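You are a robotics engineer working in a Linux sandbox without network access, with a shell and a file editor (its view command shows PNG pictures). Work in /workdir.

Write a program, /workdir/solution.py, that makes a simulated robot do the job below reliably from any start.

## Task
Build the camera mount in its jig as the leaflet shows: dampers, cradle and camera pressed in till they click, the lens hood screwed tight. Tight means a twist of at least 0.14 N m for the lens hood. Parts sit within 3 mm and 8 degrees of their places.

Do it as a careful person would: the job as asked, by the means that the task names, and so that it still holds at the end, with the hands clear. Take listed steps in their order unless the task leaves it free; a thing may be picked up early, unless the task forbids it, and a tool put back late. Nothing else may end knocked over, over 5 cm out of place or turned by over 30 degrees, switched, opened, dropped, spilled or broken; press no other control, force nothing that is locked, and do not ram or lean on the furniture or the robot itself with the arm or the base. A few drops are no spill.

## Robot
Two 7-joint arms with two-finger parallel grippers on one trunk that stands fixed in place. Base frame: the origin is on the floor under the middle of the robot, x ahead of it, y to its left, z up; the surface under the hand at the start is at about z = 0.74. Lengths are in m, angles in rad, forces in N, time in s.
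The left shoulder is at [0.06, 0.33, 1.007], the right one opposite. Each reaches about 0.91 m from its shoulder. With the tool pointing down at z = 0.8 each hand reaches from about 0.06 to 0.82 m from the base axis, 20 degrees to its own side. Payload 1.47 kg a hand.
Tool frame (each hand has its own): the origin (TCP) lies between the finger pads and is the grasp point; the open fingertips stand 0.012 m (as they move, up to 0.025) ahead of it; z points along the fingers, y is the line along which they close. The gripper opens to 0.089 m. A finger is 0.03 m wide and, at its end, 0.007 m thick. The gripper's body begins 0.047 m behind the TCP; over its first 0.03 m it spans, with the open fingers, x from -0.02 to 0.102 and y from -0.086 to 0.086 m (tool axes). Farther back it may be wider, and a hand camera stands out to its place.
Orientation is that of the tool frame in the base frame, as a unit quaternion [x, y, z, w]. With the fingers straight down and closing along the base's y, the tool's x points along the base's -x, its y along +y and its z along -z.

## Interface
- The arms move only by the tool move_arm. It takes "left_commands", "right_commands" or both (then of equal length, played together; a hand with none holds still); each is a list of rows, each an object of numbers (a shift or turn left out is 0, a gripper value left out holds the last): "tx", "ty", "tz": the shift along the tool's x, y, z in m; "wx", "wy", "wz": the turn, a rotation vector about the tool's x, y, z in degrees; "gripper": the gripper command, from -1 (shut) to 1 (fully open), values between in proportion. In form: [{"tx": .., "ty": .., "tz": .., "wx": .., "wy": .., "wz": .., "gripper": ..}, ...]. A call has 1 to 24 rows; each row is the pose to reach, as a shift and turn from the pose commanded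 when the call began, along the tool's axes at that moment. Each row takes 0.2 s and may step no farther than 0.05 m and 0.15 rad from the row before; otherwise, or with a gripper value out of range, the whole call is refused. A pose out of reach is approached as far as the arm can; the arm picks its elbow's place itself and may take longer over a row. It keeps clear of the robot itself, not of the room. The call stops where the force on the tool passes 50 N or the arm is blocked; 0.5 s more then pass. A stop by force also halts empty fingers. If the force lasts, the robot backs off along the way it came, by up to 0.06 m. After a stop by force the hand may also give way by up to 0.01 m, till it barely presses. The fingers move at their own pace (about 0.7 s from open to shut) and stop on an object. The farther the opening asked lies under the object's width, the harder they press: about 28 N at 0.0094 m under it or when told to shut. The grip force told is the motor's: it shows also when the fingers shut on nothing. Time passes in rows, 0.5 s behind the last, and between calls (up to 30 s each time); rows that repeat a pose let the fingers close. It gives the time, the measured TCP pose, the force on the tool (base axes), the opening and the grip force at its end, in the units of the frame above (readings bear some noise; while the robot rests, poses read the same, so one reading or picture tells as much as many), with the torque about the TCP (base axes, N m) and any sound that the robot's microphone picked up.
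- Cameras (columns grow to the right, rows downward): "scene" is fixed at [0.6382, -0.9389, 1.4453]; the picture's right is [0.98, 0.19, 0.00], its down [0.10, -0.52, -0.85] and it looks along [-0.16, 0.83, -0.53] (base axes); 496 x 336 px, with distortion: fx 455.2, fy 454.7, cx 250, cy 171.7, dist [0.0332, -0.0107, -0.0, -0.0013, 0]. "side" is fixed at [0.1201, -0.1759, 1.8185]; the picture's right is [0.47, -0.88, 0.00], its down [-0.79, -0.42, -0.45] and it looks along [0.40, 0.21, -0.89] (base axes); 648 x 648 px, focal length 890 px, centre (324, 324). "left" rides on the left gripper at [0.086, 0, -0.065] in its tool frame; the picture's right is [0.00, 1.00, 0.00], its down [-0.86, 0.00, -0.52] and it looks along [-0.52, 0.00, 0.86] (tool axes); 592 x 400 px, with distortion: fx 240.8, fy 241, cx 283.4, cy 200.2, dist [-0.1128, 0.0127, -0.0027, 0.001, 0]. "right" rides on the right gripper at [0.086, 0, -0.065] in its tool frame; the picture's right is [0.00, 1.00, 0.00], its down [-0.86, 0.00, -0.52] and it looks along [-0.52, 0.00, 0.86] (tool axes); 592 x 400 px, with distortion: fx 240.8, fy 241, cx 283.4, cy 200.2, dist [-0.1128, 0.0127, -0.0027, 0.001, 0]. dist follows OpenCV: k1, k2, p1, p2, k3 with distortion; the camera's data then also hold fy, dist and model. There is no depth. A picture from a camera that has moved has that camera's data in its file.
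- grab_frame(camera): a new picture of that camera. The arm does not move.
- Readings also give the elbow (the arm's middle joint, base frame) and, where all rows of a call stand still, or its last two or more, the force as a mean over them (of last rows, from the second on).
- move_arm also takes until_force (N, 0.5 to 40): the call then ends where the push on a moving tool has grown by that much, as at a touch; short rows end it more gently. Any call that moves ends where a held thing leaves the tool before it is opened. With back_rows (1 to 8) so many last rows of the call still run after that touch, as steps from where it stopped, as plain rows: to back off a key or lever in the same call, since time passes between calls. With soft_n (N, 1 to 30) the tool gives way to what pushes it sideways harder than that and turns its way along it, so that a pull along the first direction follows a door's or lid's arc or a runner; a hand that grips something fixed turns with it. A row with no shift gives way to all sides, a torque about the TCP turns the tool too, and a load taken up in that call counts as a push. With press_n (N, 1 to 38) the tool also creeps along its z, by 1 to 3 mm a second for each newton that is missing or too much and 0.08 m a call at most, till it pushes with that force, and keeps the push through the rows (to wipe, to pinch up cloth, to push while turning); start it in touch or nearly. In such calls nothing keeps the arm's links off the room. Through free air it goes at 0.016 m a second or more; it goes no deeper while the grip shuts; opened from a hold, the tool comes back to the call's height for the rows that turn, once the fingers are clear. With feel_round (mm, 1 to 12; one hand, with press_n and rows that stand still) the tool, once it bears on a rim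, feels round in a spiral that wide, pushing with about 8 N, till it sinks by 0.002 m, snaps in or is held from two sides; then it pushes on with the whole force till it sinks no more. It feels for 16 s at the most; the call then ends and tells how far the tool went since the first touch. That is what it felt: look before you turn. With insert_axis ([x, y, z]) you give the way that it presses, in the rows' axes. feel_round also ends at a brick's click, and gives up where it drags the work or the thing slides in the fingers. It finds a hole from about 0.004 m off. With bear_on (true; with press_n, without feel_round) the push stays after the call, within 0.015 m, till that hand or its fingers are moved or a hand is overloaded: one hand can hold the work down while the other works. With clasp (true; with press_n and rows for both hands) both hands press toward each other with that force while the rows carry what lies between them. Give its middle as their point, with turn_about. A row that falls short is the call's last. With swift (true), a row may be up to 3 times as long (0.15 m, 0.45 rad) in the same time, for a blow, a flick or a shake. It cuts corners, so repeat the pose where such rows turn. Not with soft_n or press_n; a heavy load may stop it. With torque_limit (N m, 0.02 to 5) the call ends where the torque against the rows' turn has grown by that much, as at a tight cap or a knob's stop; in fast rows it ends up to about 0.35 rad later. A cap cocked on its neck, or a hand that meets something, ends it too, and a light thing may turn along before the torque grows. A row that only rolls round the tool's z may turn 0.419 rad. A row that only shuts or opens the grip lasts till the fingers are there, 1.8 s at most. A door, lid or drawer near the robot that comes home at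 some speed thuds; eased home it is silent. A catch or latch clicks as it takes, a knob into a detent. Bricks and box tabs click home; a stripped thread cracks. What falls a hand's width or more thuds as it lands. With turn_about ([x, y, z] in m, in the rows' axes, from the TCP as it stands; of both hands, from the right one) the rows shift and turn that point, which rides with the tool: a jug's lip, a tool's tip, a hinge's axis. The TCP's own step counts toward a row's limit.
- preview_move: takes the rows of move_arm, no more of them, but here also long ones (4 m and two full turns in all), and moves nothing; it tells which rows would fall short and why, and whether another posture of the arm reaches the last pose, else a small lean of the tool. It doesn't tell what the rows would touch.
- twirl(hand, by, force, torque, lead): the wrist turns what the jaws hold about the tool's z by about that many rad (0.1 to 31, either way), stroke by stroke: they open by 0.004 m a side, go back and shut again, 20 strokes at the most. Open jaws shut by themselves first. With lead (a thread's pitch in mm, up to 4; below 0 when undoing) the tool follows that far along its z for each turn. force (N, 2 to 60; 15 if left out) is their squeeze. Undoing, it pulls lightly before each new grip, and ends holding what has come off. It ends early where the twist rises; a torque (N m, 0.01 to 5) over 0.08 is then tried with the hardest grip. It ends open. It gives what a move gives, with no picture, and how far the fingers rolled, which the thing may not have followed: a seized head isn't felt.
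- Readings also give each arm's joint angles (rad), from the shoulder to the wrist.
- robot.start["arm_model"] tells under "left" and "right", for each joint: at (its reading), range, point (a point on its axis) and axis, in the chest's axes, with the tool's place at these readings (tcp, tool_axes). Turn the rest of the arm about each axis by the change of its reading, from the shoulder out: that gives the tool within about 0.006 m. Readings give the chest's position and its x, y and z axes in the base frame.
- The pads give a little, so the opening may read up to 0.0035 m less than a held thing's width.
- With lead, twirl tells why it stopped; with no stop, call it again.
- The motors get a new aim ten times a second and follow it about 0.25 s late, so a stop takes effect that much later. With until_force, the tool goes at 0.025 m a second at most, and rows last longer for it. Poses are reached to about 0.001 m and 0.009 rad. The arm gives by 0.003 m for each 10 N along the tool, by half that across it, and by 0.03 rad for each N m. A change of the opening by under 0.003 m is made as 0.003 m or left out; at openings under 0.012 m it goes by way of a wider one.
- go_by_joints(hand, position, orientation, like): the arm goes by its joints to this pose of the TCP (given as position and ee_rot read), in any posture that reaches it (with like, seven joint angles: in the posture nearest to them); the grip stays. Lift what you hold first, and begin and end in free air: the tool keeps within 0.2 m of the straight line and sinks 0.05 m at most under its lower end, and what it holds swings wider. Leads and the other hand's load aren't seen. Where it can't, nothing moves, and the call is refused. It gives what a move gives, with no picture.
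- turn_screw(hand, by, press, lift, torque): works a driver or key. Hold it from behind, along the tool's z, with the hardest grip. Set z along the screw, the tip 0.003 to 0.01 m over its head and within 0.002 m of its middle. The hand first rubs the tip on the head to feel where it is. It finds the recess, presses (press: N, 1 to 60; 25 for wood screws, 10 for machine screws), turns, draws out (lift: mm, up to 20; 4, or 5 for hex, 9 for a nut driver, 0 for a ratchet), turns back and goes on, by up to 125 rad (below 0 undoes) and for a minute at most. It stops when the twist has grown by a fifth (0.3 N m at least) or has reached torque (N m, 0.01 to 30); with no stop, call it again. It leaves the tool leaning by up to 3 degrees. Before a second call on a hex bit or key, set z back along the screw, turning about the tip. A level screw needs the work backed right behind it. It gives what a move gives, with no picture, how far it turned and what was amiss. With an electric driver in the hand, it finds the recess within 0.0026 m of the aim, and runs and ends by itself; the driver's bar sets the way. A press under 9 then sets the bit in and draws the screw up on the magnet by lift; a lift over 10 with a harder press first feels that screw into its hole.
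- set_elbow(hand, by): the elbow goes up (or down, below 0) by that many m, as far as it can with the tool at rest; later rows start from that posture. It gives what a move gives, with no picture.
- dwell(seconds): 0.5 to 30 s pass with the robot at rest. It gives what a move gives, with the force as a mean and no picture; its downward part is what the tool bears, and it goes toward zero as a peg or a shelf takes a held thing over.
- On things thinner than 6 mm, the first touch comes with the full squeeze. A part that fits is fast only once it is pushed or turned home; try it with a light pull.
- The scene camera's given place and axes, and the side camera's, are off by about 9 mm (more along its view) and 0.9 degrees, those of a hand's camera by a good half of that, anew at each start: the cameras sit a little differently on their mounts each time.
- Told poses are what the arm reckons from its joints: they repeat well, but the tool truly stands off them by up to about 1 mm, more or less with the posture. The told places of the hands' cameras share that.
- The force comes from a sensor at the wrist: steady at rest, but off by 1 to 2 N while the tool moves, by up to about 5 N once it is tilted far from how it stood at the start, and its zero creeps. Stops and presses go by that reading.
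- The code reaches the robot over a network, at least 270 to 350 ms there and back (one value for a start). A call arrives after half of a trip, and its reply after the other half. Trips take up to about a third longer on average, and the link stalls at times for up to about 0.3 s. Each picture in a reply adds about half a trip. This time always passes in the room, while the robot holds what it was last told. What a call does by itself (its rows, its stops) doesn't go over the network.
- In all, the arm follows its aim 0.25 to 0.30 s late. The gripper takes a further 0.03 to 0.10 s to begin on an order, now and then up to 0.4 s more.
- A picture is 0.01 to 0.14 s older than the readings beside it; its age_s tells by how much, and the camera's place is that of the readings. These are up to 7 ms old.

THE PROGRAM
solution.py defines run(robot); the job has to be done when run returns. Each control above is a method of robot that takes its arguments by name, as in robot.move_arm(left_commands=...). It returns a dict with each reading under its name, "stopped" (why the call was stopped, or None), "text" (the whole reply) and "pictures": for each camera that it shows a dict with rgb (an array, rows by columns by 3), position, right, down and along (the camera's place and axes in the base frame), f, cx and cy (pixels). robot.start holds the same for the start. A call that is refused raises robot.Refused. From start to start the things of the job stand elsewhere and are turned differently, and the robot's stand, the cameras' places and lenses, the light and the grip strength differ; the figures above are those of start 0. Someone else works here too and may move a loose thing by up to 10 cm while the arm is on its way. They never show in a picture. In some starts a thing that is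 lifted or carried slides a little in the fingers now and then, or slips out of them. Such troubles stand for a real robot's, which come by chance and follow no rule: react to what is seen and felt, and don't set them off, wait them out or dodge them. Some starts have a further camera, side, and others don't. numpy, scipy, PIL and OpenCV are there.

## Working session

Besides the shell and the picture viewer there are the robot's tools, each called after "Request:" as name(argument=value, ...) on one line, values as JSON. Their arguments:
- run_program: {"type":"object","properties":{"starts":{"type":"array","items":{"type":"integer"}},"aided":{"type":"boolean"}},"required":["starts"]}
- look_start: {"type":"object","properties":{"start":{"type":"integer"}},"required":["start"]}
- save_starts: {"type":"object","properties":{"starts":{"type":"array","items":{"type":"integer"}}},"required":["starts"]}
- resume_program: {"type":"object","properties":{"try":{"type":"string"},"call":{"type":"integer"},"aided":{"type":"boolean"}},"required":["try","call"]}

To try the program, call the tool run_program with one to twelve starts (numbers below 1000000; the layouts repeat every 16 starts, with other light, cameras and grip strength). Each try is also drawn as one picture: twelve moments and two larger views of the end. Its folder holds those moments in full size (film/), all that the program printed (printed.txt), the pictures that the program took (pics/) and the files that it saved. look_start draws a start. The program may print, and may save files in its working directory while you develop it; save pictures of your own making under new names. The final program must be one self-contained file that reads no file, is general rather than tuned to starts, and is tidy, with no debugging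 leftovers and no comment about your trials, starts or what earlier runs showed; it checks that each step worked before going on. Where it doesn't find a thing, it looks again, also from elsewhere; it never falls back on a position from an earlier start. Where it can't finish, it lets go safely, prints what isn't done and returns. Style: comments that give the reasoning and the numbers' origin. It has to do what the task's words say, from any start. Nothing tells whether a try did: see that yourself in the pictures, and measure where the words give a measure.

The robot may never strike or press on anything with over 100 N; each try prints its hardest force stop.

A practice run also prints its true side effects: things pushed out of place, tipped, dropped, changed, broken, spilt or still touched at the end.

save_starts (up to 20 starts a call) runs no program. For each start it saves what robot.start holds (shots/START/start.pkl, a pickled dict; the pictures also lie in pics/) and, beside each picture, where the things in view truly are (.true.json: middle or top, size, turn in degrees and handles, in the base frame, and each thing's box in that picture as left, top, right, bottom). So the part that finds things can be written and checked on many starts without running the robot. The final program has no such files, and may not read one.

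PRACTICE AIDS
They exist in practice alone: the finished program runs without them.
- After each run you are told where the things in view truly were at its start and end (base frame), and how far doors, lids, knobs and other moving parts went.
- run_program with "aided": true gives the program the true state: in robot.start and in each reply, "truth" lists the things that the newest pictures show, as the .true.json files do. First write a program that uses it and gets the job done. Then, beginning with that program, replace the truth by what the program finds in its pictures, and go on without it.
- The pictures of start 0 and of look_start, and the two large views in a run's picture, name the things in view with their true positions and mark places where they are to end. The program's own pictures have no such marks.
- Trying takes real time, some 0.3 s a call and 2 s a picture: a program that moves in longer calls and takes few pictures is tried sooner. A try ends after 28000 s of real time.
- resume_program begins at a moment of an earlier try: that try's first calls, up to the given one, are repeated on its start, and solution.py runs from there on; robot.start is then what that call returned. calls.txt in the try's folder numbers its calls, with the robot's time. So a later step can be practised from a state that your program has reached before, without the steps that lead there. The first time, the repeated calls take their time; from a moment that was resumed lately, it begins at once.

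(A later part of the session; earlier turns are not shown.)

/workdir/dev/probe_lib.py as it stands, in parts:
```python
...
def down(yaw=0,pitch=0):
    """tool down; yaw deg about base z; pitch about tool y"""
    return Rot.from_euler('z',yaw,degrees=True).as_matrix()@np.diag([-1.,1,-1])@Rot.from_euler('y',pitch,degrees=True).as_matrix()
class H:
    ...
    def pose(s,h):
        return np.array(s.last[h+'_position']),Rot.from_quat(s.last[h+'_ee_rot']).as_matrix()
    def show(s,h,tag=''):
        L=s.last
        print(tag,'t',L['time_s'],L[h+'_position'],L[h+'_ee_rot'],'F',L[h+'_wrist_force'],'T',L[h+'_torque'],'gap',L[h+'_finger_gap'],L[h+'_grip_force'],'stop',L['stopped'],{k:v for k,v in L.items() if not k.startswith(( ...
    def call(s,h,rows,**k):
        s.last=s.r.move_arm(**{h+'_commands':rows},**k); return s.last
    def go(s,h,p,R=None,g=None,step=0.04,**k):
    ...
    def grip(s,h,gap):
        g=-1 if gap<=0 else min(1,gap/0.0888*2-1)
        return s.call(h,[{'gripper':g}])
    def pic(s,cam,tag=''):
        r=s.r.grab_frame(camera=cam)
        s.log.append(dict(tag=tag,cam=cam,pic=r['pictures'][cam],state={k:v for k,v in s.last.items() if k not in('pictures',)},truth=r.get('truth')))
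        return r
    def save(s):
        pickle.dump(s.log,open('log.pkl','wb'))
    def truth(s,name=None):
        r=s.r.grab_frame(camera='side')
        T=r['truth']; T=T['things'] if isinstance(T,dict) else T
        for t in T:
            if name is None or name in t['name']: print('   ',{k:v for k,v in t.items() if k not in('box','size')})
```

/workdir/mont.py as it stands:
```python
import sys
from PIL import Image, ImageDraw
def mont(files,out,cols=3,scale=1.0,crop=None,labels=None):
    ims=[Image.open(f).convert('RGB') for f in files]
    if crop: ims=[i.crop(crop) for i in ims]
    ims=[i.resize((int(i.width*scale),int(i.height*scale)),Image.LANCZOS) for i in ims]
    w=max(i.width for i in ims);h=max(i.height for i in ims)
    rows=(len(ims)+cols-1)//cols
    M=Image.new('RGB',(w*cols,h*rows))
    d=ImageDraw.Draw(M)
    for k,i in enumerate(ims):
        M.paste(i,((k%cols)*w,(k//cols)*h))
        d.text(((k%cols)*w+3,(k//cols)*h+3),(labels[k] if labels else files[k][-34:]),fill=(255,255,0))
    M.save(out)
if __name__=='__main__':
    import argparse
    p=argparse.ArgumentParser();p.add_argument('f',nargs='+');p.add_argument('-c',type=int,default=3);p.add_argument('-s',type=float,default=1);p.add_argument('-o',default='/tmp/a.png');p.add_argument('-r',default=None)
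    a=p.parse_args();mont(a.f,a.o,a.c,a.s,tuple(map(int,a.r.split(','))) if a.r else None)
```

```bash
cd /workdir/runs/004_start0 && ls . pics && cut -c1-700 printed.txt | grep -v "^\[{'name" | head -70; head -5 calls.txt; cd /workdir;  python3 mont.py $(ls runs/004_start0/pics/*left.png | tail -9) -c 3 -s 1.0
```

```text
.:
calls.txt
film
film.png
log.pkl
pics
printed.txt
solution.py

pics:
000_left.json
000_left.png
000_right.json
000_right.png
000_scene.json
000_scene.png
000_side.json
000_side.png
002_left.json
002_left.png
004_left.json
004_left.png
007_left.json
007_left.png
009_left.json
009_left.png
012_left.json
012_left.png
014_left.json
014_left.png
017_left.json
017_left.png
019_left.json
019_left.png
021_left.json
021_left.png
024_left.json
024_left.png
028_right.json
028_right.png
030_right.json
030_right.png
032_right.json
032_right.png
035_right.json
035_right.png
037_right.json
037_right.png
040_right.json
040_right.png
/workdir/runs/004_start0 True
time_s: 1.8
left_position: [0.5002, 0.0911, 0.9]
left_ee_rot: [-0.001, 1.0, 0.002, -0.001]
left_wrist_force: [0.2, 0.7, -0.1]
left_torque: [-0.09, 0.02, 0.0]
left_finger_gap: 0.0888
left_grip_force: 0.1
left_joint angles: [1.41, 0.302, -0.979, 2.016, 0.3, 0.977, -2.861]
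left_elbow: [0.1209, 0.223, 1.278]
right_position: [0.3867, -0.5613, 1.0698]
right_ee_rot: [0.0, 1.0, 0.0, 0.0]
right_wrist_force: [0.0, -0.1, 0.2]
right_torque: [0.02, 0.0, 0.0]
right_finger_gap: 0.0888
right_grip_force: 0.0
right_joint angles: [-0.833, -0.272, 0.187, 2.023, 0.051, 1.388, 2.478]
right_elbow: [0.048, -0.302, 1.303]
left joints allow a turn about the tool's z of: [0.175, -6.283]
chest position: [0.0001, -0.0002, 1.0069]
chest axes: [[1.0, -0.0001, 0.0], [0.0001, 1.0, -0.0001], [0.0, 0.0001, 1.0]] ['stopped', 'text', 'time_s', 'left_position', 'left_ee_rot', 'left_wrist_force', 'left_torque', 'left_finger_gap', 'left_grip_force', 'left_joint angles', 'left_elbow', 'right_position', 'right_ee_rot', 'right_wrist_force', 'right_torque', 'right_finger_gap', 'right_grip_force', 'right_joint angles', 'right_elbow', "left joints allow a turn about the tool's z of", 'chest position', 'chest axes', 'truth', 'pictures'] [] 0.6626403331756592
taken ['stopped', 'text', 'taken', 'truth', 'pictures'] 1.289276361465454
 t 4.4 [0.5799, 0.0883, 0.8311] [0.0, 1.0, 0.0, 0.0] F [-0.1, 0.1, 0.1] T [-0.03, -0.02, 0.01] gap 0.0888 0.1 stop None {}
 t 6.6 [0.5805, 0.0899, 0.8296] [0.001, 0.977, -0.002, -0.215] F [0.0, 0.0, 0.5] T [0.0, -0.04, 0.02] gap 0.0888 0.0 stop None {}
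 t 10.1 [0.5793, 0.0907, 0.8294] [-0.001, 0.976, 0.0, 0.216] F [-0.6, -0.2, -1.0] T [0.01, -0.16, 0.02] gap 0.0888 0.1 stop None {}
 t 13.1 [0.5808, 0.0897, 0.8304] [-0.498, 0.867, -0.001, 0.0] F [0.2, -0.1, 0.1] T [-0.01, 0.01, 0.0] gap 0.0888 0.0 stop None {}
 t 17.6 [0.5805, 0.0912, 0.8302] [0.5, 0.866, 0.001, 0.0] F [-0.3, 0.8, 0.3] T [-0.11, -0.05, 0.0] gap 0.0888 0.0 stop None {}
 t 20.4 [0.462, 0.1379, 0.8097] [0.0, 1.0, 0.001, 0.0] F [-0.1, 0.0, -0.2] T [-0.01, -0.01, 0.0] gap 0.0888 0.0 stop None {}
 t 22.5 [0.4625, 0.1389, 0.8101] [0.002, 0.976, -0.003, -0.218] F [0.2, -0.4, 0.7] T [0.04, -0.02, -0.01] gap 0.0888 0.0 stop None {}
 t 24.6 [0.4319, 0.0669, 0.8093] [-0.003, 1.0, 0.004, 0.0] F [0.2, 0.0, 0.2] T [-0.01, 0.02, 0.01] gap 0.0888 0.0 stop None {}
 t 26.7 [0.4306, 0.067, 0.8103] [0.001, 0.965, -0.001, 0.261] F [-0.7, -0.4, -1.2] T [0.04, -0.2, 0.03] gap 0.0888 0.1 stop None {}
 t 32.2 [0.4997, -0.3003, 0.9503] [0.001, 1.0, 0.0, -0.001] F [0.0, 0.1, -0.2] T [-0.01, -0.01, 0.0] gap 0.0888 0.0 stop None {}
 t 34.5 [0.5615, -0.1967, 0.8099] [0.0, 1.0, -0.001, -0.002] F [0.5, 0.2, -0.1] T [-0.03, 0.05, 0.0] gap 0.0888 0.0 stop None {}
 t 36.6 [0.5604, -0.1963, 0.8105] [-0.001, 0.977, 0.0, -0.211] F [-0.4, 0.7, -0.3] T [-0.09, -0.04, 0.04] gap 0.0888 0.0 stop None {}
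 t 39.4 [0.6505, -0.0718, 0.8494] [0.002, 1.0, 0.002, -0.003] F [0.0, 0.0, 0.0] T [0.0, 0.01, 0.0] gap 0.0888 0.1 stop None {}
 t 42.1 [0.66, -0.0685, 0.8495] [-0.002, 0.985, -0.001, 0.174] F [0.3, -0.2, 0.2] T [0.03, 0.05, 0.01] gap 0.0888 0.1 stop None {}
 t 45.0 [0.6602, -0.0699, 0.8506] [-0.501, 0.865, -0.002, -0.001] F [-0.2, 0.2, 0.0] T [-0.03, -0.02, 0.0] gap 0.0888 0.0 stop None {}
{'stopped': None, 'text': 'right hand would fall short: row 1, 2 (row 1: the arm is stretched; short by 0.021 m and 0.0 rad; no clear posture reaches the last pose from here)', 'right hand would fall short': 'row 1, 2 (row 1: the arm is stretched; short by 0.021 m and 0.0 rad; no clear posture reaches the last pose from here)', 'truth': [{'name': 'rubber damper', 'centre': [0.655, 0.236, 0.76], 'size': [0.019, 0.019, 0.04], 'yaw': 63.0, 'tilt': 0, 'foot_top_z': [0.74, 0.78]}, {'name': 'rubber damper', 'centre': [0.431, 0.067, 0.76], 'size': [0.019, 0.019, 0.04], 'yaw': 152.0, 'tilt': 0, 'foot_top_z': [0.74, 0.78]}, {'name': 'rubber damper', 'centre': [0.742, 0.134, 0.76], 'size': [0.019, 0.0
1 1.8 s move_arm
2 2.0 s grab_frame
3 4.4 s move_arm
4 4.7 s grab_frame
5 6.6 s move_arm
```

View /tmp/a.png

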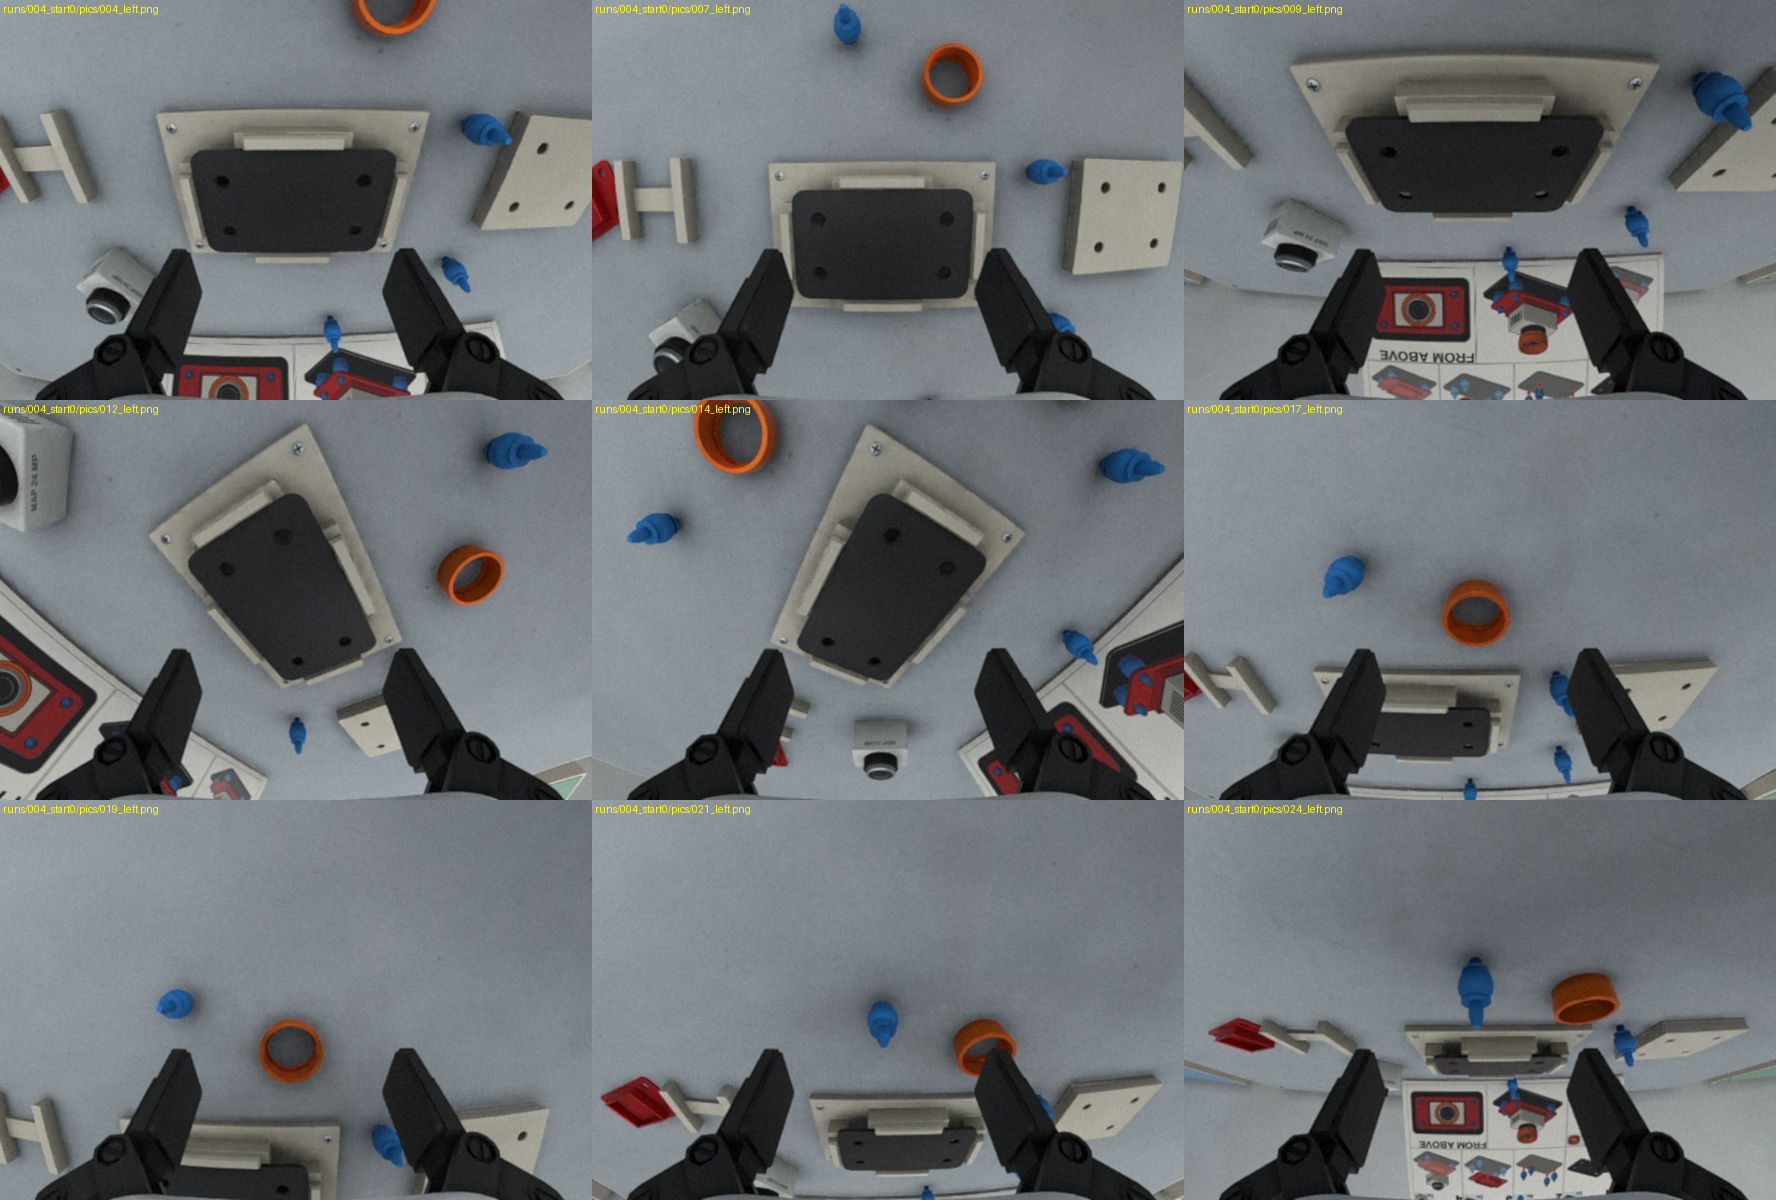

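```bash
cd /workdir;  python3 mont.py $(ls runs/004_start0/pics/*right.png | tail -6) -c 3 -s 1.0; python3 - <<'E'
from PIL import Image
P='runs/004_start0/pics/'
L=[('024_left',(250,145,340,235)),('009_left',(490,55,580,145)),('004_left',(440,85,530,175)),('017_left',(245,165,335,255)),('024_left',(355,150,445,240)),('019_left',(245,205,335,295)),('012_left',(240,95,330,185)),('009_left',(60,185,170,295))]
M=Image.new('RGB',(1600,800))
for k,(n,b) in enumerate(L):
    M.paste(Image.open(P+n+'.png').crop(b).resize((400,400),Image.BICUBIC).point(lambda v:min(255,int(255*(v/255)**0.7))),((k%4)*400,(k//4)*400))
M.save('/tmp/b.png')
E
```

```text
(no output)
```

View /tmp/a.png

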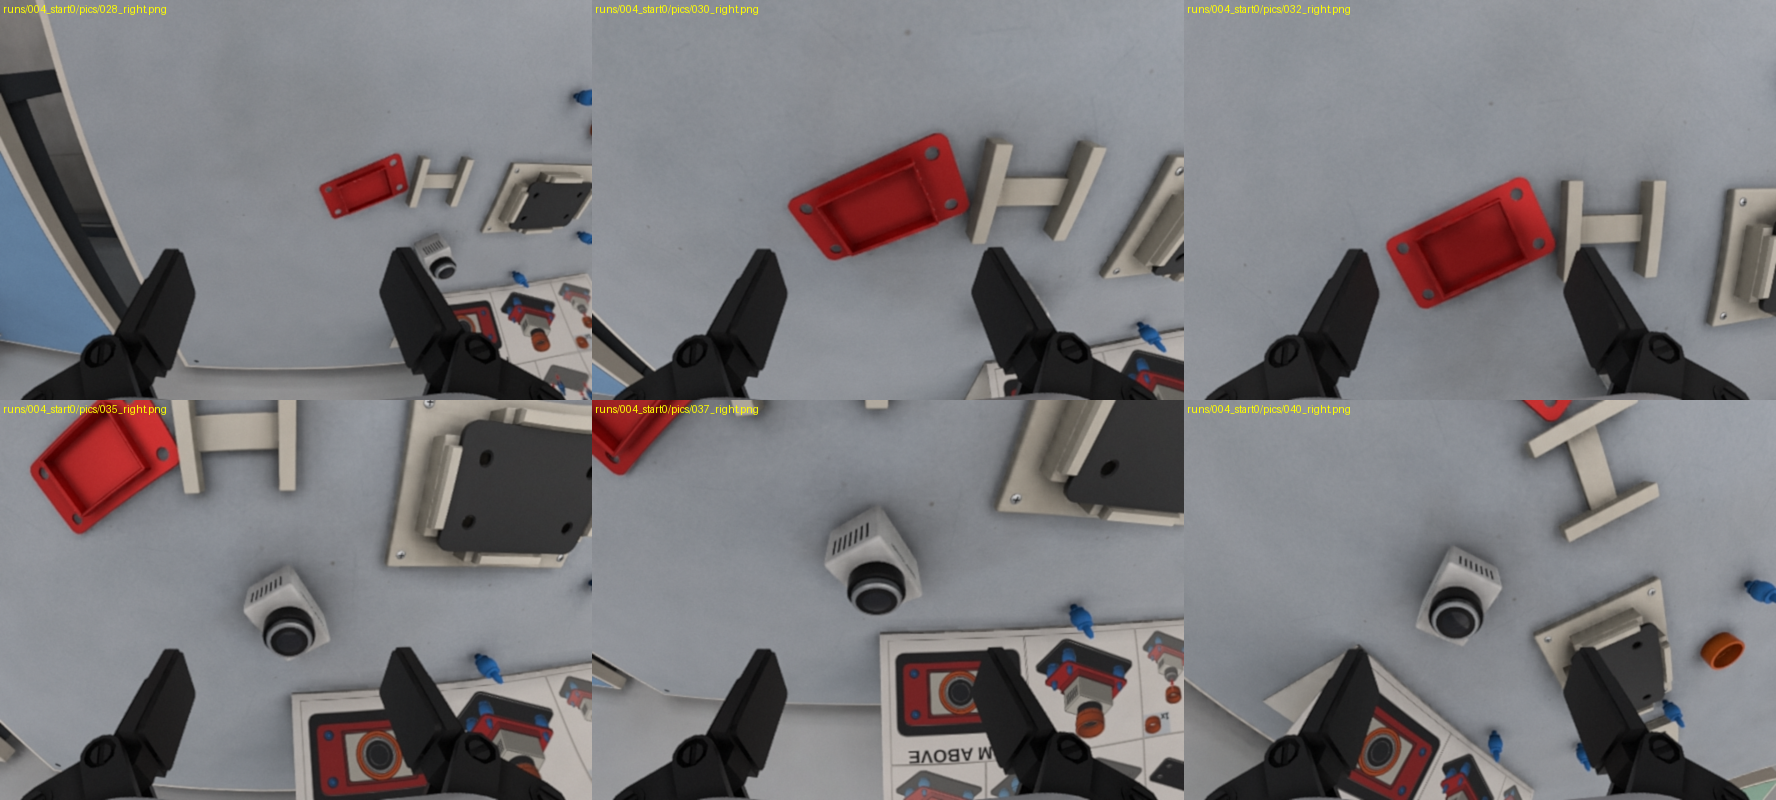

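View /tmp/b.png

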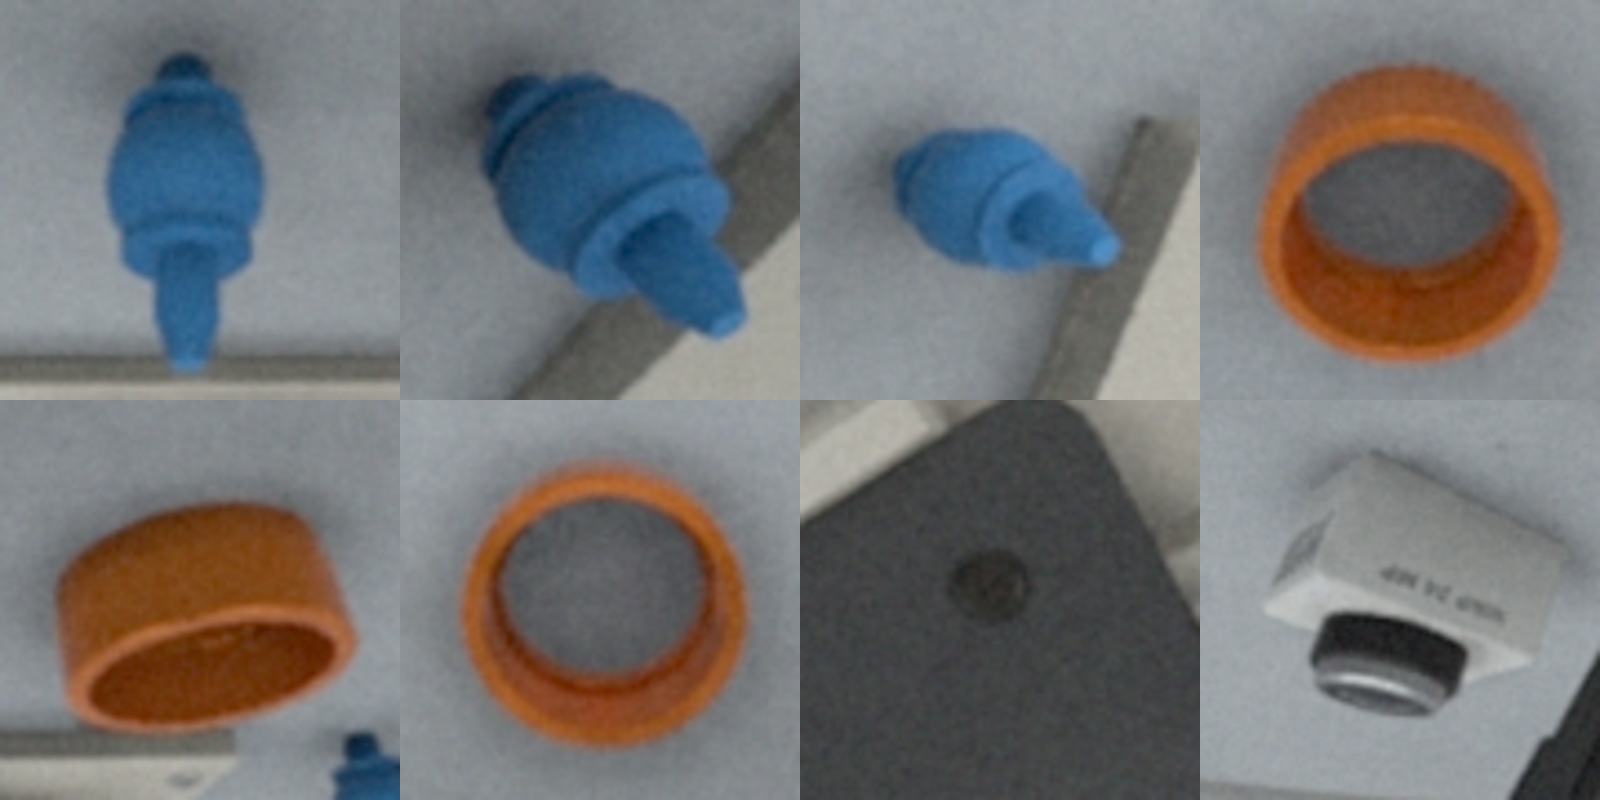

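```bash
cd /workdir; cat > dev/vl.py <<'E'
import numpy as np, cv2, pickle
from scipy.spatial.transform import Rotation as Rot
from scipy.optimize import least_squares
class Cam:
    def __init__(s,pic,cal=np.zeros(6)):
        s.pic=pic;s.rgb=pic['rgb']
        R=np.array([pic['right'],pic['down'],pic['along']]).T
        u,_,v=np.linalg.svd(R);s.R0=u@v;s.p0=np.array(pic['position'])
        s.K=np.array([[pic['f'],0,pic['cx']],[0,pic.get('fy',pic['f']),pic['cy']],[0,0,1]]);s.D=np.array(pic.get('dist',np.zeros(5)),float)
        s.set(cal)
    def set(s,cal):
        s.R=s.R0@Rot.from_rotvec(cal[3:6]).as_matrix();s.p=s.p0+s.R0@cal[:3];return s
    def proj(s,P):
        Q=(np.asarray(P)-s.p)@s.R;x=Q[...,0]/Q[...,2];y=Q[...,1]/Q[...,2];r=x*x+y*y;k1,k2,p1,p2,k3=s.D
        f=1+r*(k1+r*(k2+r*k3))
        return np.stack([s.K[0,0]*(x*f+2*p1*x*y+p2*(r+2*x*x))+s.K[0,2],s.K[1,1]*(y*f+p1*(r+2*y*y)+2*p2*x*y)+s.K[1,2]],-1)
    def ray(s,uv):
        uv=np.asarray(uv,float);n=cv2.undistortPointsIter(uv.reshape(-1,1,2),s.K,s.D,None,None,(3,30,1e-9)).reshape(-1,2)
        return (np.c_[n,np.ones(len(n))]@s.R.T).reshape(uv.shape[:-1]+(3,))
    def onz(s,uv,z):
        d=s.ray(uv);return s.p+d*((z-s.p[2])/d[...,2])[...,None]
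    def ortho(s,c,half,z,res=0.00025,yaw=0):
        a=np.arange(-half[0],half[0],res);b=np.arange(-half[1],half[1],res)
        A,B=np.meshgrid(a,b);ca,sa=np.cos(yaw),np.sin(yaw)
        P=np.stack([c[0]+A*ca+B*sa,c[1]+A*sa-B*ca,np.full_like(A,z)],-1)
        uv=s.proj(P).astype(np.float32)
        return cv2.remap(s.rgb,uv[...,0],uv[...,1],cv2.INTER_CUBIC)
E
python3 - <<'E'
import sys;sys.path.insert(0,'dev')
from vl import *
L=pickle.load(open('runs/004_start0/log.pkl','rb'))
for l in L:
    h=l['cam'];st=l['state'];c=Cam(l['pic'])
    Rt=Rot.from_quat(st[h+'_ee_rot']).as_matrix()
    print(h,np.round(c.R.T@(np.array(st[h+'_position'])-c.p)*1000,2),np.round(np.degrees(Rot.from_matrix(Rt.T@c.R).as_euler('ZYX')),2),st[h+'_joint angles'],l['pic']['age_s'])
ims=[Cam(l['pic']).ortho((0.58,0.09),(0.1,0.07),0.766,0.0004,np.radians(-90)) for l in L[:6]]
M=np.vstack([np.hstack(ims[:3]),np.hstack(ims[3:])]);M=(255*(M/255)**0.6).astype(np.uint8)
cv2.imwrite('/tmp/a.png',M[...,::-1])
E
```

```text
left [  1.48  40.2  100.43] [ 90.2   -0.18 -31.3 ] [1.41, 0.302, -0.979, 2.016, 0.3, 0.977, -2.861] 0.038
left [ 0.41 40.36 99.96] [ 9.006e+01 -2.000e-02 -3.120e+01] [1.023, 0.616, -0.696, 1.756, 0.475, 0.944, -3.011] 0.037
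left [2.0000e-02 4.0910e+01 1.0022e+02] [ 9.007e+01 -4.000e-02 -3.126e+01] [0.672, 0.923, -0.531, 1.136, 0.518, 1.618, -3.0] 0.037
left [  0.42  40.55 100.23] [ 9.007e+01 -1.000e-02 -3.111e+01] [1.148, 0.447, -0.674, 2.182, 0.178, 0.232, -2.73] 0.046
left [ -0.12  40.96 100.17] [ 8.996e+01  4.000e-02 -3.123e+01] [1.056, 0.637, -0.742, 1.754, 0.515, 0.955, -1.995] 0.045
left [ 1.27 39.52 99.35] [ 9.000e+01  4.000e-02 -3.113e+01] [-0.552, 1.361, 1.574, 1.679, -1.365, 1.553, -3.063] 0.045
left [  0.19  40.4  100.29] [ 9.018e+01 -5.000e-02 -3.111e+01] [-0.902, 1.302, 1.597, 2.21, -1.337, 1.433, -1.847] 0.044
left [ 0.27 40.38 99.87] [ 8.998e+01  7.000e-02 -3.118e+01] [-0.71, 1.374, 1.532, 1.819, -0.995, 1.684, -2.042] 0.021
left [  0.63  40.65 100.67] [ 90.17  -0.1  -31.1 ] [-0.7, 1.269, 1.574, 2.171, -1.318, 1.412, -1.686] 0.022
left [  0.26  40.13 100.23] [ 9.003e+01 -3.000e-02 -3.110e+01] [-0.764, 1.1, 1.56, 2.498, -1.827, 1.295, -1.288] 0.022
right [ -0.13  40.7  101.09] [ 89.93  -0.   -31.24] [-1.112, -0.182, 1.131, 2.171, 0.188, 1.059, 3.061] 0.021
right [ -0.    41.21 100.89] [ 89.98   0.09 -31.33] [-1.944, -0.682, 2.096, 1.984, 0.75, 0.927, 2.899] 0.031
right [  0.59  41.01 100.68] [ 9.008e+01 -1.000e-02 -3.109e+01] [-2.304, -0.897, 2.258, 1.478, 0.656, 1.539, 2.969] 0.021
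right [-9.0000e-02  4.0450e+01  1.0094e+02] [ 9.007e+01 -1.000e-02 -3.120e+01] [-2.032, -1.166, 1.855, 1.286, 1.101, 1.44, 3.061] 0.021
right [ -0.15  39.96 101.1 ] [ 8.999e+01 -4.000e-02 -3.111e+01] [-1.744, -1.192, 1.782, 1.651, 1.267, 1.002, 2.939] 0.054
right [ -0.37  40.62 100.73] [ 9.027e+01  2.000e-02 -3.116e+01] [-2.087, -1.127, 1.944, 1.23, 1.019, 1.401, 2.051] 0.053
```

View /tmp/a.png

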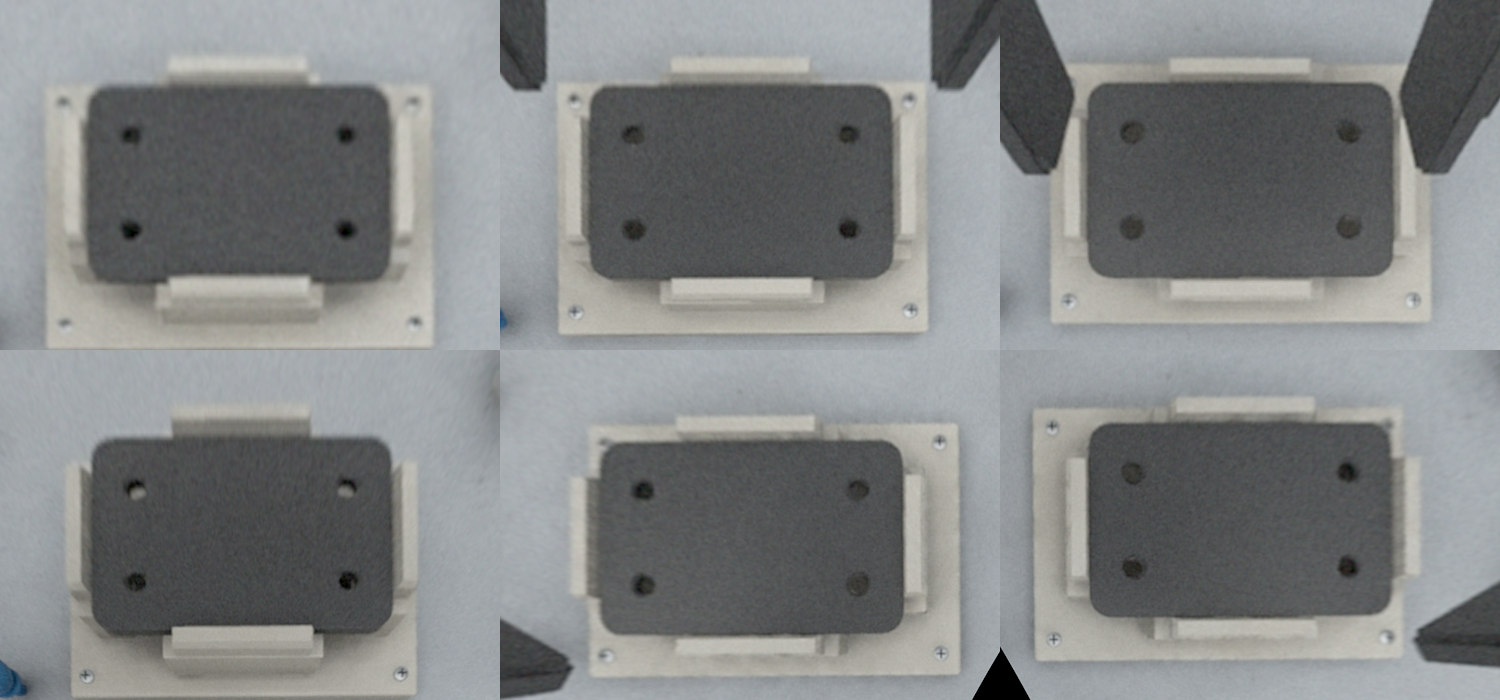

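```bash
cd /workdir; cat >> dev/probe_lib.py <<'E'
def fine(s,h,p,R,g=None):
    s.go(h,p,R,g); s.last=s.r.dwell(seconds=0.5)
    s.go(h,p,R); s.last=s.r.dwell(seconds=0.5)
def steps(s,h,d,n,fmax=30):
    for i in range(n):
        p0,R0=s.pose(h); t=R0.T@np.array(d)
        row=dict(tx=t[0],ty=t[1],tz=t[2])
        s.call(h,[row,row,row]); s.show(h,'  step')
        if s.last['stopped'] or abs(s.last[h+'_wrist_force'][2])>fmax:break
E
cat dev/probe_lib.py > solution.py; cat >> solution.py <<'E'
def run(robot):
    s=H(robot); h='left'
    R=down(20)
    s.go(h,[0.40,0.2,0.85],R)
    for g in (0.0888,0.04,0.019):
        s.go(h,[0.38,0.2,0.775],R); s.grip(h,g)
        s.go(h,[0.38,0.2,0.745],R,until_force=3); s.show(h,'touch %g'%g); print(s.last['text'].split('\n')[0:2])
    s.go(h,[0.38,0.2,0.83],R); s.grip(h,0.04)
    s.go(h,[0.431,0.067,0.83],R)
    fine(s,h,[0.431,0.067,0.776],R); s.show(h,'at'); s.pic(h)
    s.grip(h,0); s.show(h,'grip'); s.pic(h); s.truth('damper')
    R=down(0)
    s.go(h,[0.431,0.067,0.83]); s.go(h,[0.561,0.133,0.83],R); s.pic(h)
    fine(s,h,[0.561,0.133,0.805],R); s.show(h,'over'); s.pic(h)
    steps(s,h,[0,0,-0.001],18,28); s.pic(h); s.truth('damper')
    s.grip(h,0.035); s.show(h,'open'); s.go(h,[0.561,0.133,0.85]); s.pic(h); s.truth('damper')
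    # second one: use the built-in press
    R=down(0)
    s.go(h,[0.529,0.206,0.83],R); fine(s,h,[0.529,0.206,0.776],R); s.grip(h,0); s.show(h,'grip')
    s.go(h,[0.529,0.206,0.83]); s.go(h,[0.599+0.002,0.133+0.001,0.83],R); fine(s,h,[0.601,0.134,0.804],R)
    r=s.call(h,[{},{},{}],press_n=22,feel_round=4); s.show(h,'feel'); print(r['text']); s.pic(h); s.truth('damper')
    s.grip(h,0.035); s.show(h,'open'); s.go(h,[0.599,0.133,0.85]); s.pic(h); s.truth('damper')
    s.save()
E
```

```text
(no output)
```

Request:
run_program(starts=[0], aided=true)

```text
start 0: the program ran to its end; ended at 89 s after 72 calls; force stops 1, the hardest at 50 N; side effects: none; picture: runs/005_start0/film.png
truly, at the start (base frame, m): rubber damper middle [0.655, 0.236, 0.76], turned 63.0 degrees; rubber damper middle [0.431, 0.067, 0.76], turned 152.0 degrees; rubber damper middle [0.742, 0.134, 0.76], turned 13.0 degrees; rubber damper middle [0.529, 0.206, 0.76], turned 10.0 degrees; camera cradle middle [0.561, -0.197, 0.747], turned -65.0 degrees; mapping camera middle [0.672, -0.07, 0.766], turned 32.0 degrees; lens hood middle [0.463, 0.139, 0.749], turned -135.0 degrees; damper holder middle [0.565, 0.295, 0.747], turned -90.0 degrees; hanger plate middle [0.58, 0.09, 0.764], turned -90.0 degrees; cradle rest middle [0.55, -0.1, 0.747], turned -90.0 degrees
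truly, at the end (base frame, m): rubber damper middle [0.655, 0.236, 0.76], turned 63.0 degrees; rubber damper middle [0.562, 0.133, 0.779], turned 133.0 degrees; rubber damper middle [0.742, 0.134, 0.76], turned 13.0 degrees; rubber damper middle [0.599, 0.133, 0.778], turned 11.0 degrees; camera cradle middle [0.561, -0.197, 0.747], turned -65.0 degrees; mapping camera middle [0.672, -0.07, 0.766], turned 32.0 degrees; lens hood middle [0.463, 0.139, 0.749], turned -135.0 degrees; hanger plate middle [0.58, 0.09, 0.764], turned -90.0 degrees; damper holder middle [0.565, 0.295, 0.747], turned -90.0 degrees; cradle rest middle [0.55, -0.1, 0.747], turned -90.0 degrees; mount leaflet middle [0.874, 0.148, 0.873], turned -88.0 degrees
'heard': 'snap', 'stops so far': '1, the hardest at 50 N'}
time_s: 83.9
left_position: [0.5995, 0.1333, 0.7935]
left_ee_rot: [-0.001, 1.0, -0.002, -0.002]
left_wrist_force: [-0.2, 0.1, 1.0]
left_mean force: [-3.25, 0.78, 8.68]
left_torque: [-0.06, -0.04, 0.01]
left_finger_gap: 0.0179
left_grip_force: 27.7
left_joint angles: [0.609, 0.585, -0.297, 1.785, 0.23, 0.806, -2.943]
left_elbow: [0.2359, 0.226, 1.2238]
right_position: [0.3868, -0.5611, 1.0697]
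right_ee_rot: [0.0, 1.0, 0.0, 0.0]
right_wrist_force: [0.1, -0.1, -0.1]
right_mean force: [0.03, 0.03, 0.03]
right_torque: [0.02, 0.01, 0.0]
right_finger_gap: 0.0888
right_grip_force: 0.1
right_joint angles: [-0.833, -0.272, 0.187, 2.021, 0.051, 1.388, 2.48]
right_elbow: [0.048, -0.302, 1.303]
left joints allow a turn about the tool's z of: [0.873, -6.283]
the left tool went since the first touch: [-0.0021, -0.0004, -0.0066]
chest position: [0.0001, -0.0002, 1.0069]
chest axes: [[1.0, 0.0, 0.0], [0.0, 1.0, 0.0], [0.0, 0.0, 1.0]]
heard: snap
stops so far: 1, the hardest at 50 N
stopped in row 3 (left hand): it sank and bears again, or is held from two sides; the commanded pose is now the measured one
    {'name': 'rubber damper', 'centre': [0.655, 0.236, 0.76], 'yaw': 63.0, 'tilt': 0, 'foot_top_z': [0.74, 0.78]}
    {'name': 'rubber damper', 'centre': [0.562, 0.133, 0.779], 'yaw': 133.0, 'tilt': 0, 'foot_top_z': [0.759, 0.799]}
    {'name': 'rubber damper', 'centre': [0.742, 0.134, 0.76], 'yaw': 13.0, 'tilt': 0, 'foot_top_z': [0.74, 0.78]}
    {'name': 'rubber damper', 'centre': [0.599, 0.133, 0.778], 'yaw': 11.0, 'tilt': 0, 'foot_top_z': [0.758, 0.798]}
    {'name': 'damper holder', 'centre': [0.565, 0.295, 0.747], 'yaw': -90.0, 'tilt': 0, 'foot_top_z': [0.74, 0.754]}
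open t 86.0 [0.5997, 0.1335, 0.7934] [-0.001, 1.0, -0.002, -0.001] F [-0.3, 0.4, 0.3] T [-0.07, -0.05, 0.0] gap 0.0347 0.1 stop None {'stops so far': '1, the hardest at 50 N'}
    {'name': 'rubber damper', 'centre': [0.655, 0.236, 0.76], 'yaw': 63.0, 'tilt': 0, 'foot_top_z': [0.74, 0.78]}
    {'name': 'rubber damper', 'centre': [0.562, 0.133, 0.779], 'yaw': 133.0, 'tilt': 0, 'foot_top_z': [0.759, 0.799]}
    {'name': 'rubber damper', 'centre': [0.742, 0.134, 0.76], 'yaw': 13.0, 'tilt': 0, 'foot_top_z': [0.74, 0.78]}
    {'name': 'rubber damper', 'centre': [0.599, 0.133, 0.778], 'yaw': 11.0, 'tilt': 0, 'foot_top_z': [0.758, 0.798]}
    {'name': 'damper holder', 'centre': [0.565, 0.295, 0.747], 'yaw': -90.0, 'tilt': 0, 'foot_top_z': [0.74, 0.754]}
```

```bash
cd /workdir; grep -E "^(touch|at|grip|over|  step|open|feel)" runs/005_start0/printed.txt | cut -c1-330; python3 mont.py $(ls runs/005_start0/pics/*left.png | tail -8) -c 4 -s 1.8 -r 170,130,410,350
```

```text
touch 0.0888 t 6.1 [0.3804, 0.1994, 0.7525] [-0.17, 0.985, 0.0, 0.0] F [0.0, 0.2, 0.3] T [-0.02, -0.02, 0.0] gap 0.0888 0.1 stop stopped in row 1 (left hand): the force on the tool changed by as much as was asked; the commanded pose now lies on the row's line, as far along as the tool got {}
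touch 0.04 t 10.2 [0.3807, 0.2004, 0.7641] [-0.174, 0.985, 0.0, 0.0] F [0.5, 0.2, 1.2] T [-0.03, -0.04, -0.01] gap 0.0403 0.0 stop stopped in row 1 (left hand): the force on the tool changed by as much as was asked; the commanded pose now lies on the row's line, as far along as the tool got {}
touch 0.019 t 14.0 [0.3794, 0.1995, 0.7651] [-0.174, 0.985, 0.0, 0.0] F [0.0, -0.2, 0.6] T [-0.04, -0.02, 0.01] gap 0.0193 0.0 stop stopped in row 1 (left hand): the force on the tool passed its limit at 50 N (the readings are from after the stop); the commanded pose is now the measured one {'stops so far': '1, the hardest at 50
at t 23.1 [0.4317, 0.0675, 0.7763] [-0.173, 0.985, 0.001, 0.001] F [-0.1, 0.1, 0.1] T [-0.01, -0.02, 0.01] gap 0.04 0.0 stop None {'stops so far': '1, the hardest at 50 N'}
grip t 25.0 [0.4316, 0.0677, 0.7765] [-0.173, 0.985, -0.003, 0.001] F [-0.3, 0.2, 0.8] T [-0.01, -0.03, 0.0] gap 0.0176 27.9 stop None {'stops so far': '1, the hardest at 50 N'}
over t 33.9 [0.5611, 0.1336, 0.8047] [-0.002, 1.0, 0.0, -0.003] F [-0.2, 0.0, 0.0] T [-0.01, -0.03, 0.0] gap 0.0176 27.7 stop None {'stops so far': '1, the hardest at 50 N'}
  step t 35.8 [0.561, 0.1335, 0.8039] [-0.002, 1.0, 0.0, -0.003] F [-0.3, 0.3, 0.0] T [-0.04, -0.05, 0.0] gap 0.0176 27.8 stop None {'stops so far': '1, the hardest at 50 N'}
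  step t 37.2 [0.561, 0.1335, 0.8026] [-0.002, 1.0, 0.0, -0.003] F [-0.1, 0.2, 0.1] T [-0.03, -0.03, 0.01] gap 0.0176 28.2 stop None {'stops so far': '1, the hardest at 50 N'}
  step t 38.6 [0.561, 0.1336, 0.8016] [-0.002, 1.0, 0.0, -0.003] F [-0.1, 0.1, 0.1] T [-0.01, -0.02, 0.02] gap 0.0176 27.9 stop None {'stops so far': '1, the hardest at 50 N'}
  step t 40.1 [0.561, 0.1336, 0.8005] [-0.002, 1.0, 0.0, -0.003] F [0.1, 0.0, 0.1] T [0.0, -0.01, 0.01] gap 0.0179 27.9 stop None {'stops so far': '1, the hardest at 50 N'}
  step t 41.5 [0.5613, 0.1335, 0.8] [-0.002, 1.0, 0.0, -0.002] F [0.8, -0.2, 1.0] T [-0.04, -0.02, 0.01] gap 0.0179 27.9 stop None {'stops so far': '1, the hardest at 50 N'}
  step t 42.9 [0.5613, 0.1337, 0.799] [-0.002, 1.0, 0.0, -0.002] F [0.8, -0.3, 0.5] T [-0.03, -0.04, 0.01] gap 0.0179 27.6 stop None {'stops so far': '1, the hardest at 50 N'}
  step t 44.4 [0.5615, 0.1332, 0.7979] [-0.002, 1.0, 0.0, -0.002] F [0.3, -0.1, 0.2] T [-0.04, -0.02, 0.02] gap 0.0179 28.3 stop None {'stops so far': '1, the hardest at 50 N'}
  step t 45.8 [0.5615, 0.1333, 0.7969] [-0.002, 1.0, 0.0, -0.003] F [0.3, -0.1, 0.1] T [-0.02, -0.02, 0.01] gap 0.0179 28.3 stop None {'stops so far': '1, the hardest at 50 N'}
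  step t 47.2 [0.5616, 0.1334, 0.7959] [-0.002, 1.0, 0.0, -0.003] F [0.1, 0.1, 0.2] T [-0.04, -0.02, 0.01] gap 0.0179 28.4 stop None {'stops so far': '1, the hardest at 50 N'}
  step t 48.7 [0.5618, 0.1333, 0.7958] [-0.002, 1.0, 0.0, -0.002] F [-0.1, 0.1, 2.4] T [-0.02, -0.05, 0.02] gap 0.0179 28.0 stop None {'stops so far': '1, the hardest at 50 N'}
  step t 50.1 [0.5616, 0.1333, 0.7957] [-0.002, 1.0, 0.0, -0.001] F [0.5, 0.3, 4.0] T [0.0, -0.05, 0.02] gap 0.0179 28.2 stop None {'stops so far': '1, the hardest at 50 N'}
  step t 51.5 [0.562, 0.1331, 0.7957] [-0.002, 1.0, 0.0, -0.002] F [-0.9, 0.4, 6.3] T [0.01, 0.0, 0.02] gap 0.0179 28.0 stop None {'stops so far': '1, the hardest at 50 N'}
  step t 53.0 [0.5623, 0.133, 0.7956] [-0.002, 1.0, 0.0, -0.001] F [-0.9, 0.9, 7.7] T [0.0, -0.01, 0.02] gap 0.0179 27.8 stop None {'stops so far': '1, the hardest at 50 N'}
  step t 54.4 [0.5624, 0.133, 0.7956] [-0.002, 1.0, -0.001, -0.001] F [-1.4, 0.3, 9.3] T [-0.01, 0.01, 0.02] gap 0.0179 28.3 stop None {'stops so far': '1, the hardest at 50 N'}
  step t 55.9 [0.5625, 0.1331, 0.7955] [-0.002, 1.0, -0.001, -0.001] F [-2.3, 0.6, 11.3] T [-0.01, 0.03, 0.02] gap 0.0179 28.0 stop None {'stops so far': '1, the hardest at 50 N'}
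  step t 57.3 [0.5626, 0.1331, 0.7955] [-0.002, 1.0, -0.001, -0.001] F [-3.1, 1.0, 13.2] T [-0.01, 0.1, 0.01] gap 0.0179 27.7 stop None {'stops so far': '1, the hardest at 50 N'}
  step t 58.7 [0.5627, 0.1332, 0.7954] [-0.002, 1.0, -0.002, -0.001] F [-4.3, 1.2, 14.9] T [0.0, 0.07, 0.02] gap 0.0179 27.8 stop None {'stops so far': '1, the hardest at 50 N'}
  step t 60.2 [0.5627, 0.1331, 0.7954] [-0.002, 1.0, -0.002, -0.001] F [-4.2, 1.2, 15.0] T [-0.01, 0.08, 0.02] gap 0.0179 28.2 stop None {'stops so far': '1, the hardest at 50 N'}
open t 62.9 [0.5628, 0.1328, 0.7951] [-0.002, 1.0, -0.001, -0.001] F [-0.1, 0.3, 0.1] T [-0.06, -0.01, 0.0] gap 0.0347 0.1 stop None {'stops so far': '1, the hardest at 50 N'}
grip t 72.6 [0.5293, 0.2062, 0.7758] [0.002, 1.0, -0.002, 0.002] F [-0.3, 0.3, 0.4] T [-0.06, -0.07, 0.0] gap 0.0176 27.9 stop None {'stops so far': '1, the hardest at 50 N'}
feel t 83.9 [0.5995, 0.1333, 0.7935] [-0.001, 1.0, -0.002, -0.002] F [-0.2, 0.1, 1.0] T [-0.06, -0.04, 0.01] gap 0.0179 27.7 stop stopped in row 3 (left hand): it sank and bears again, or is held from two sides; the commanded pose is now the measured one {'the left tool went since the first touch': [-0.0021, -0.0004, -0.0066], '
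open t 86.0 [0.5997, 0.1335, 0.7934] [-0.001, 1.0, -0.002, -0.001] F [-0.3, 0.4, 0.3] T [-0.07, -0.05, 0.0] gap 0.0347 0.1 stop None {'stops so far': '1, the hardest at 50 N'}
```

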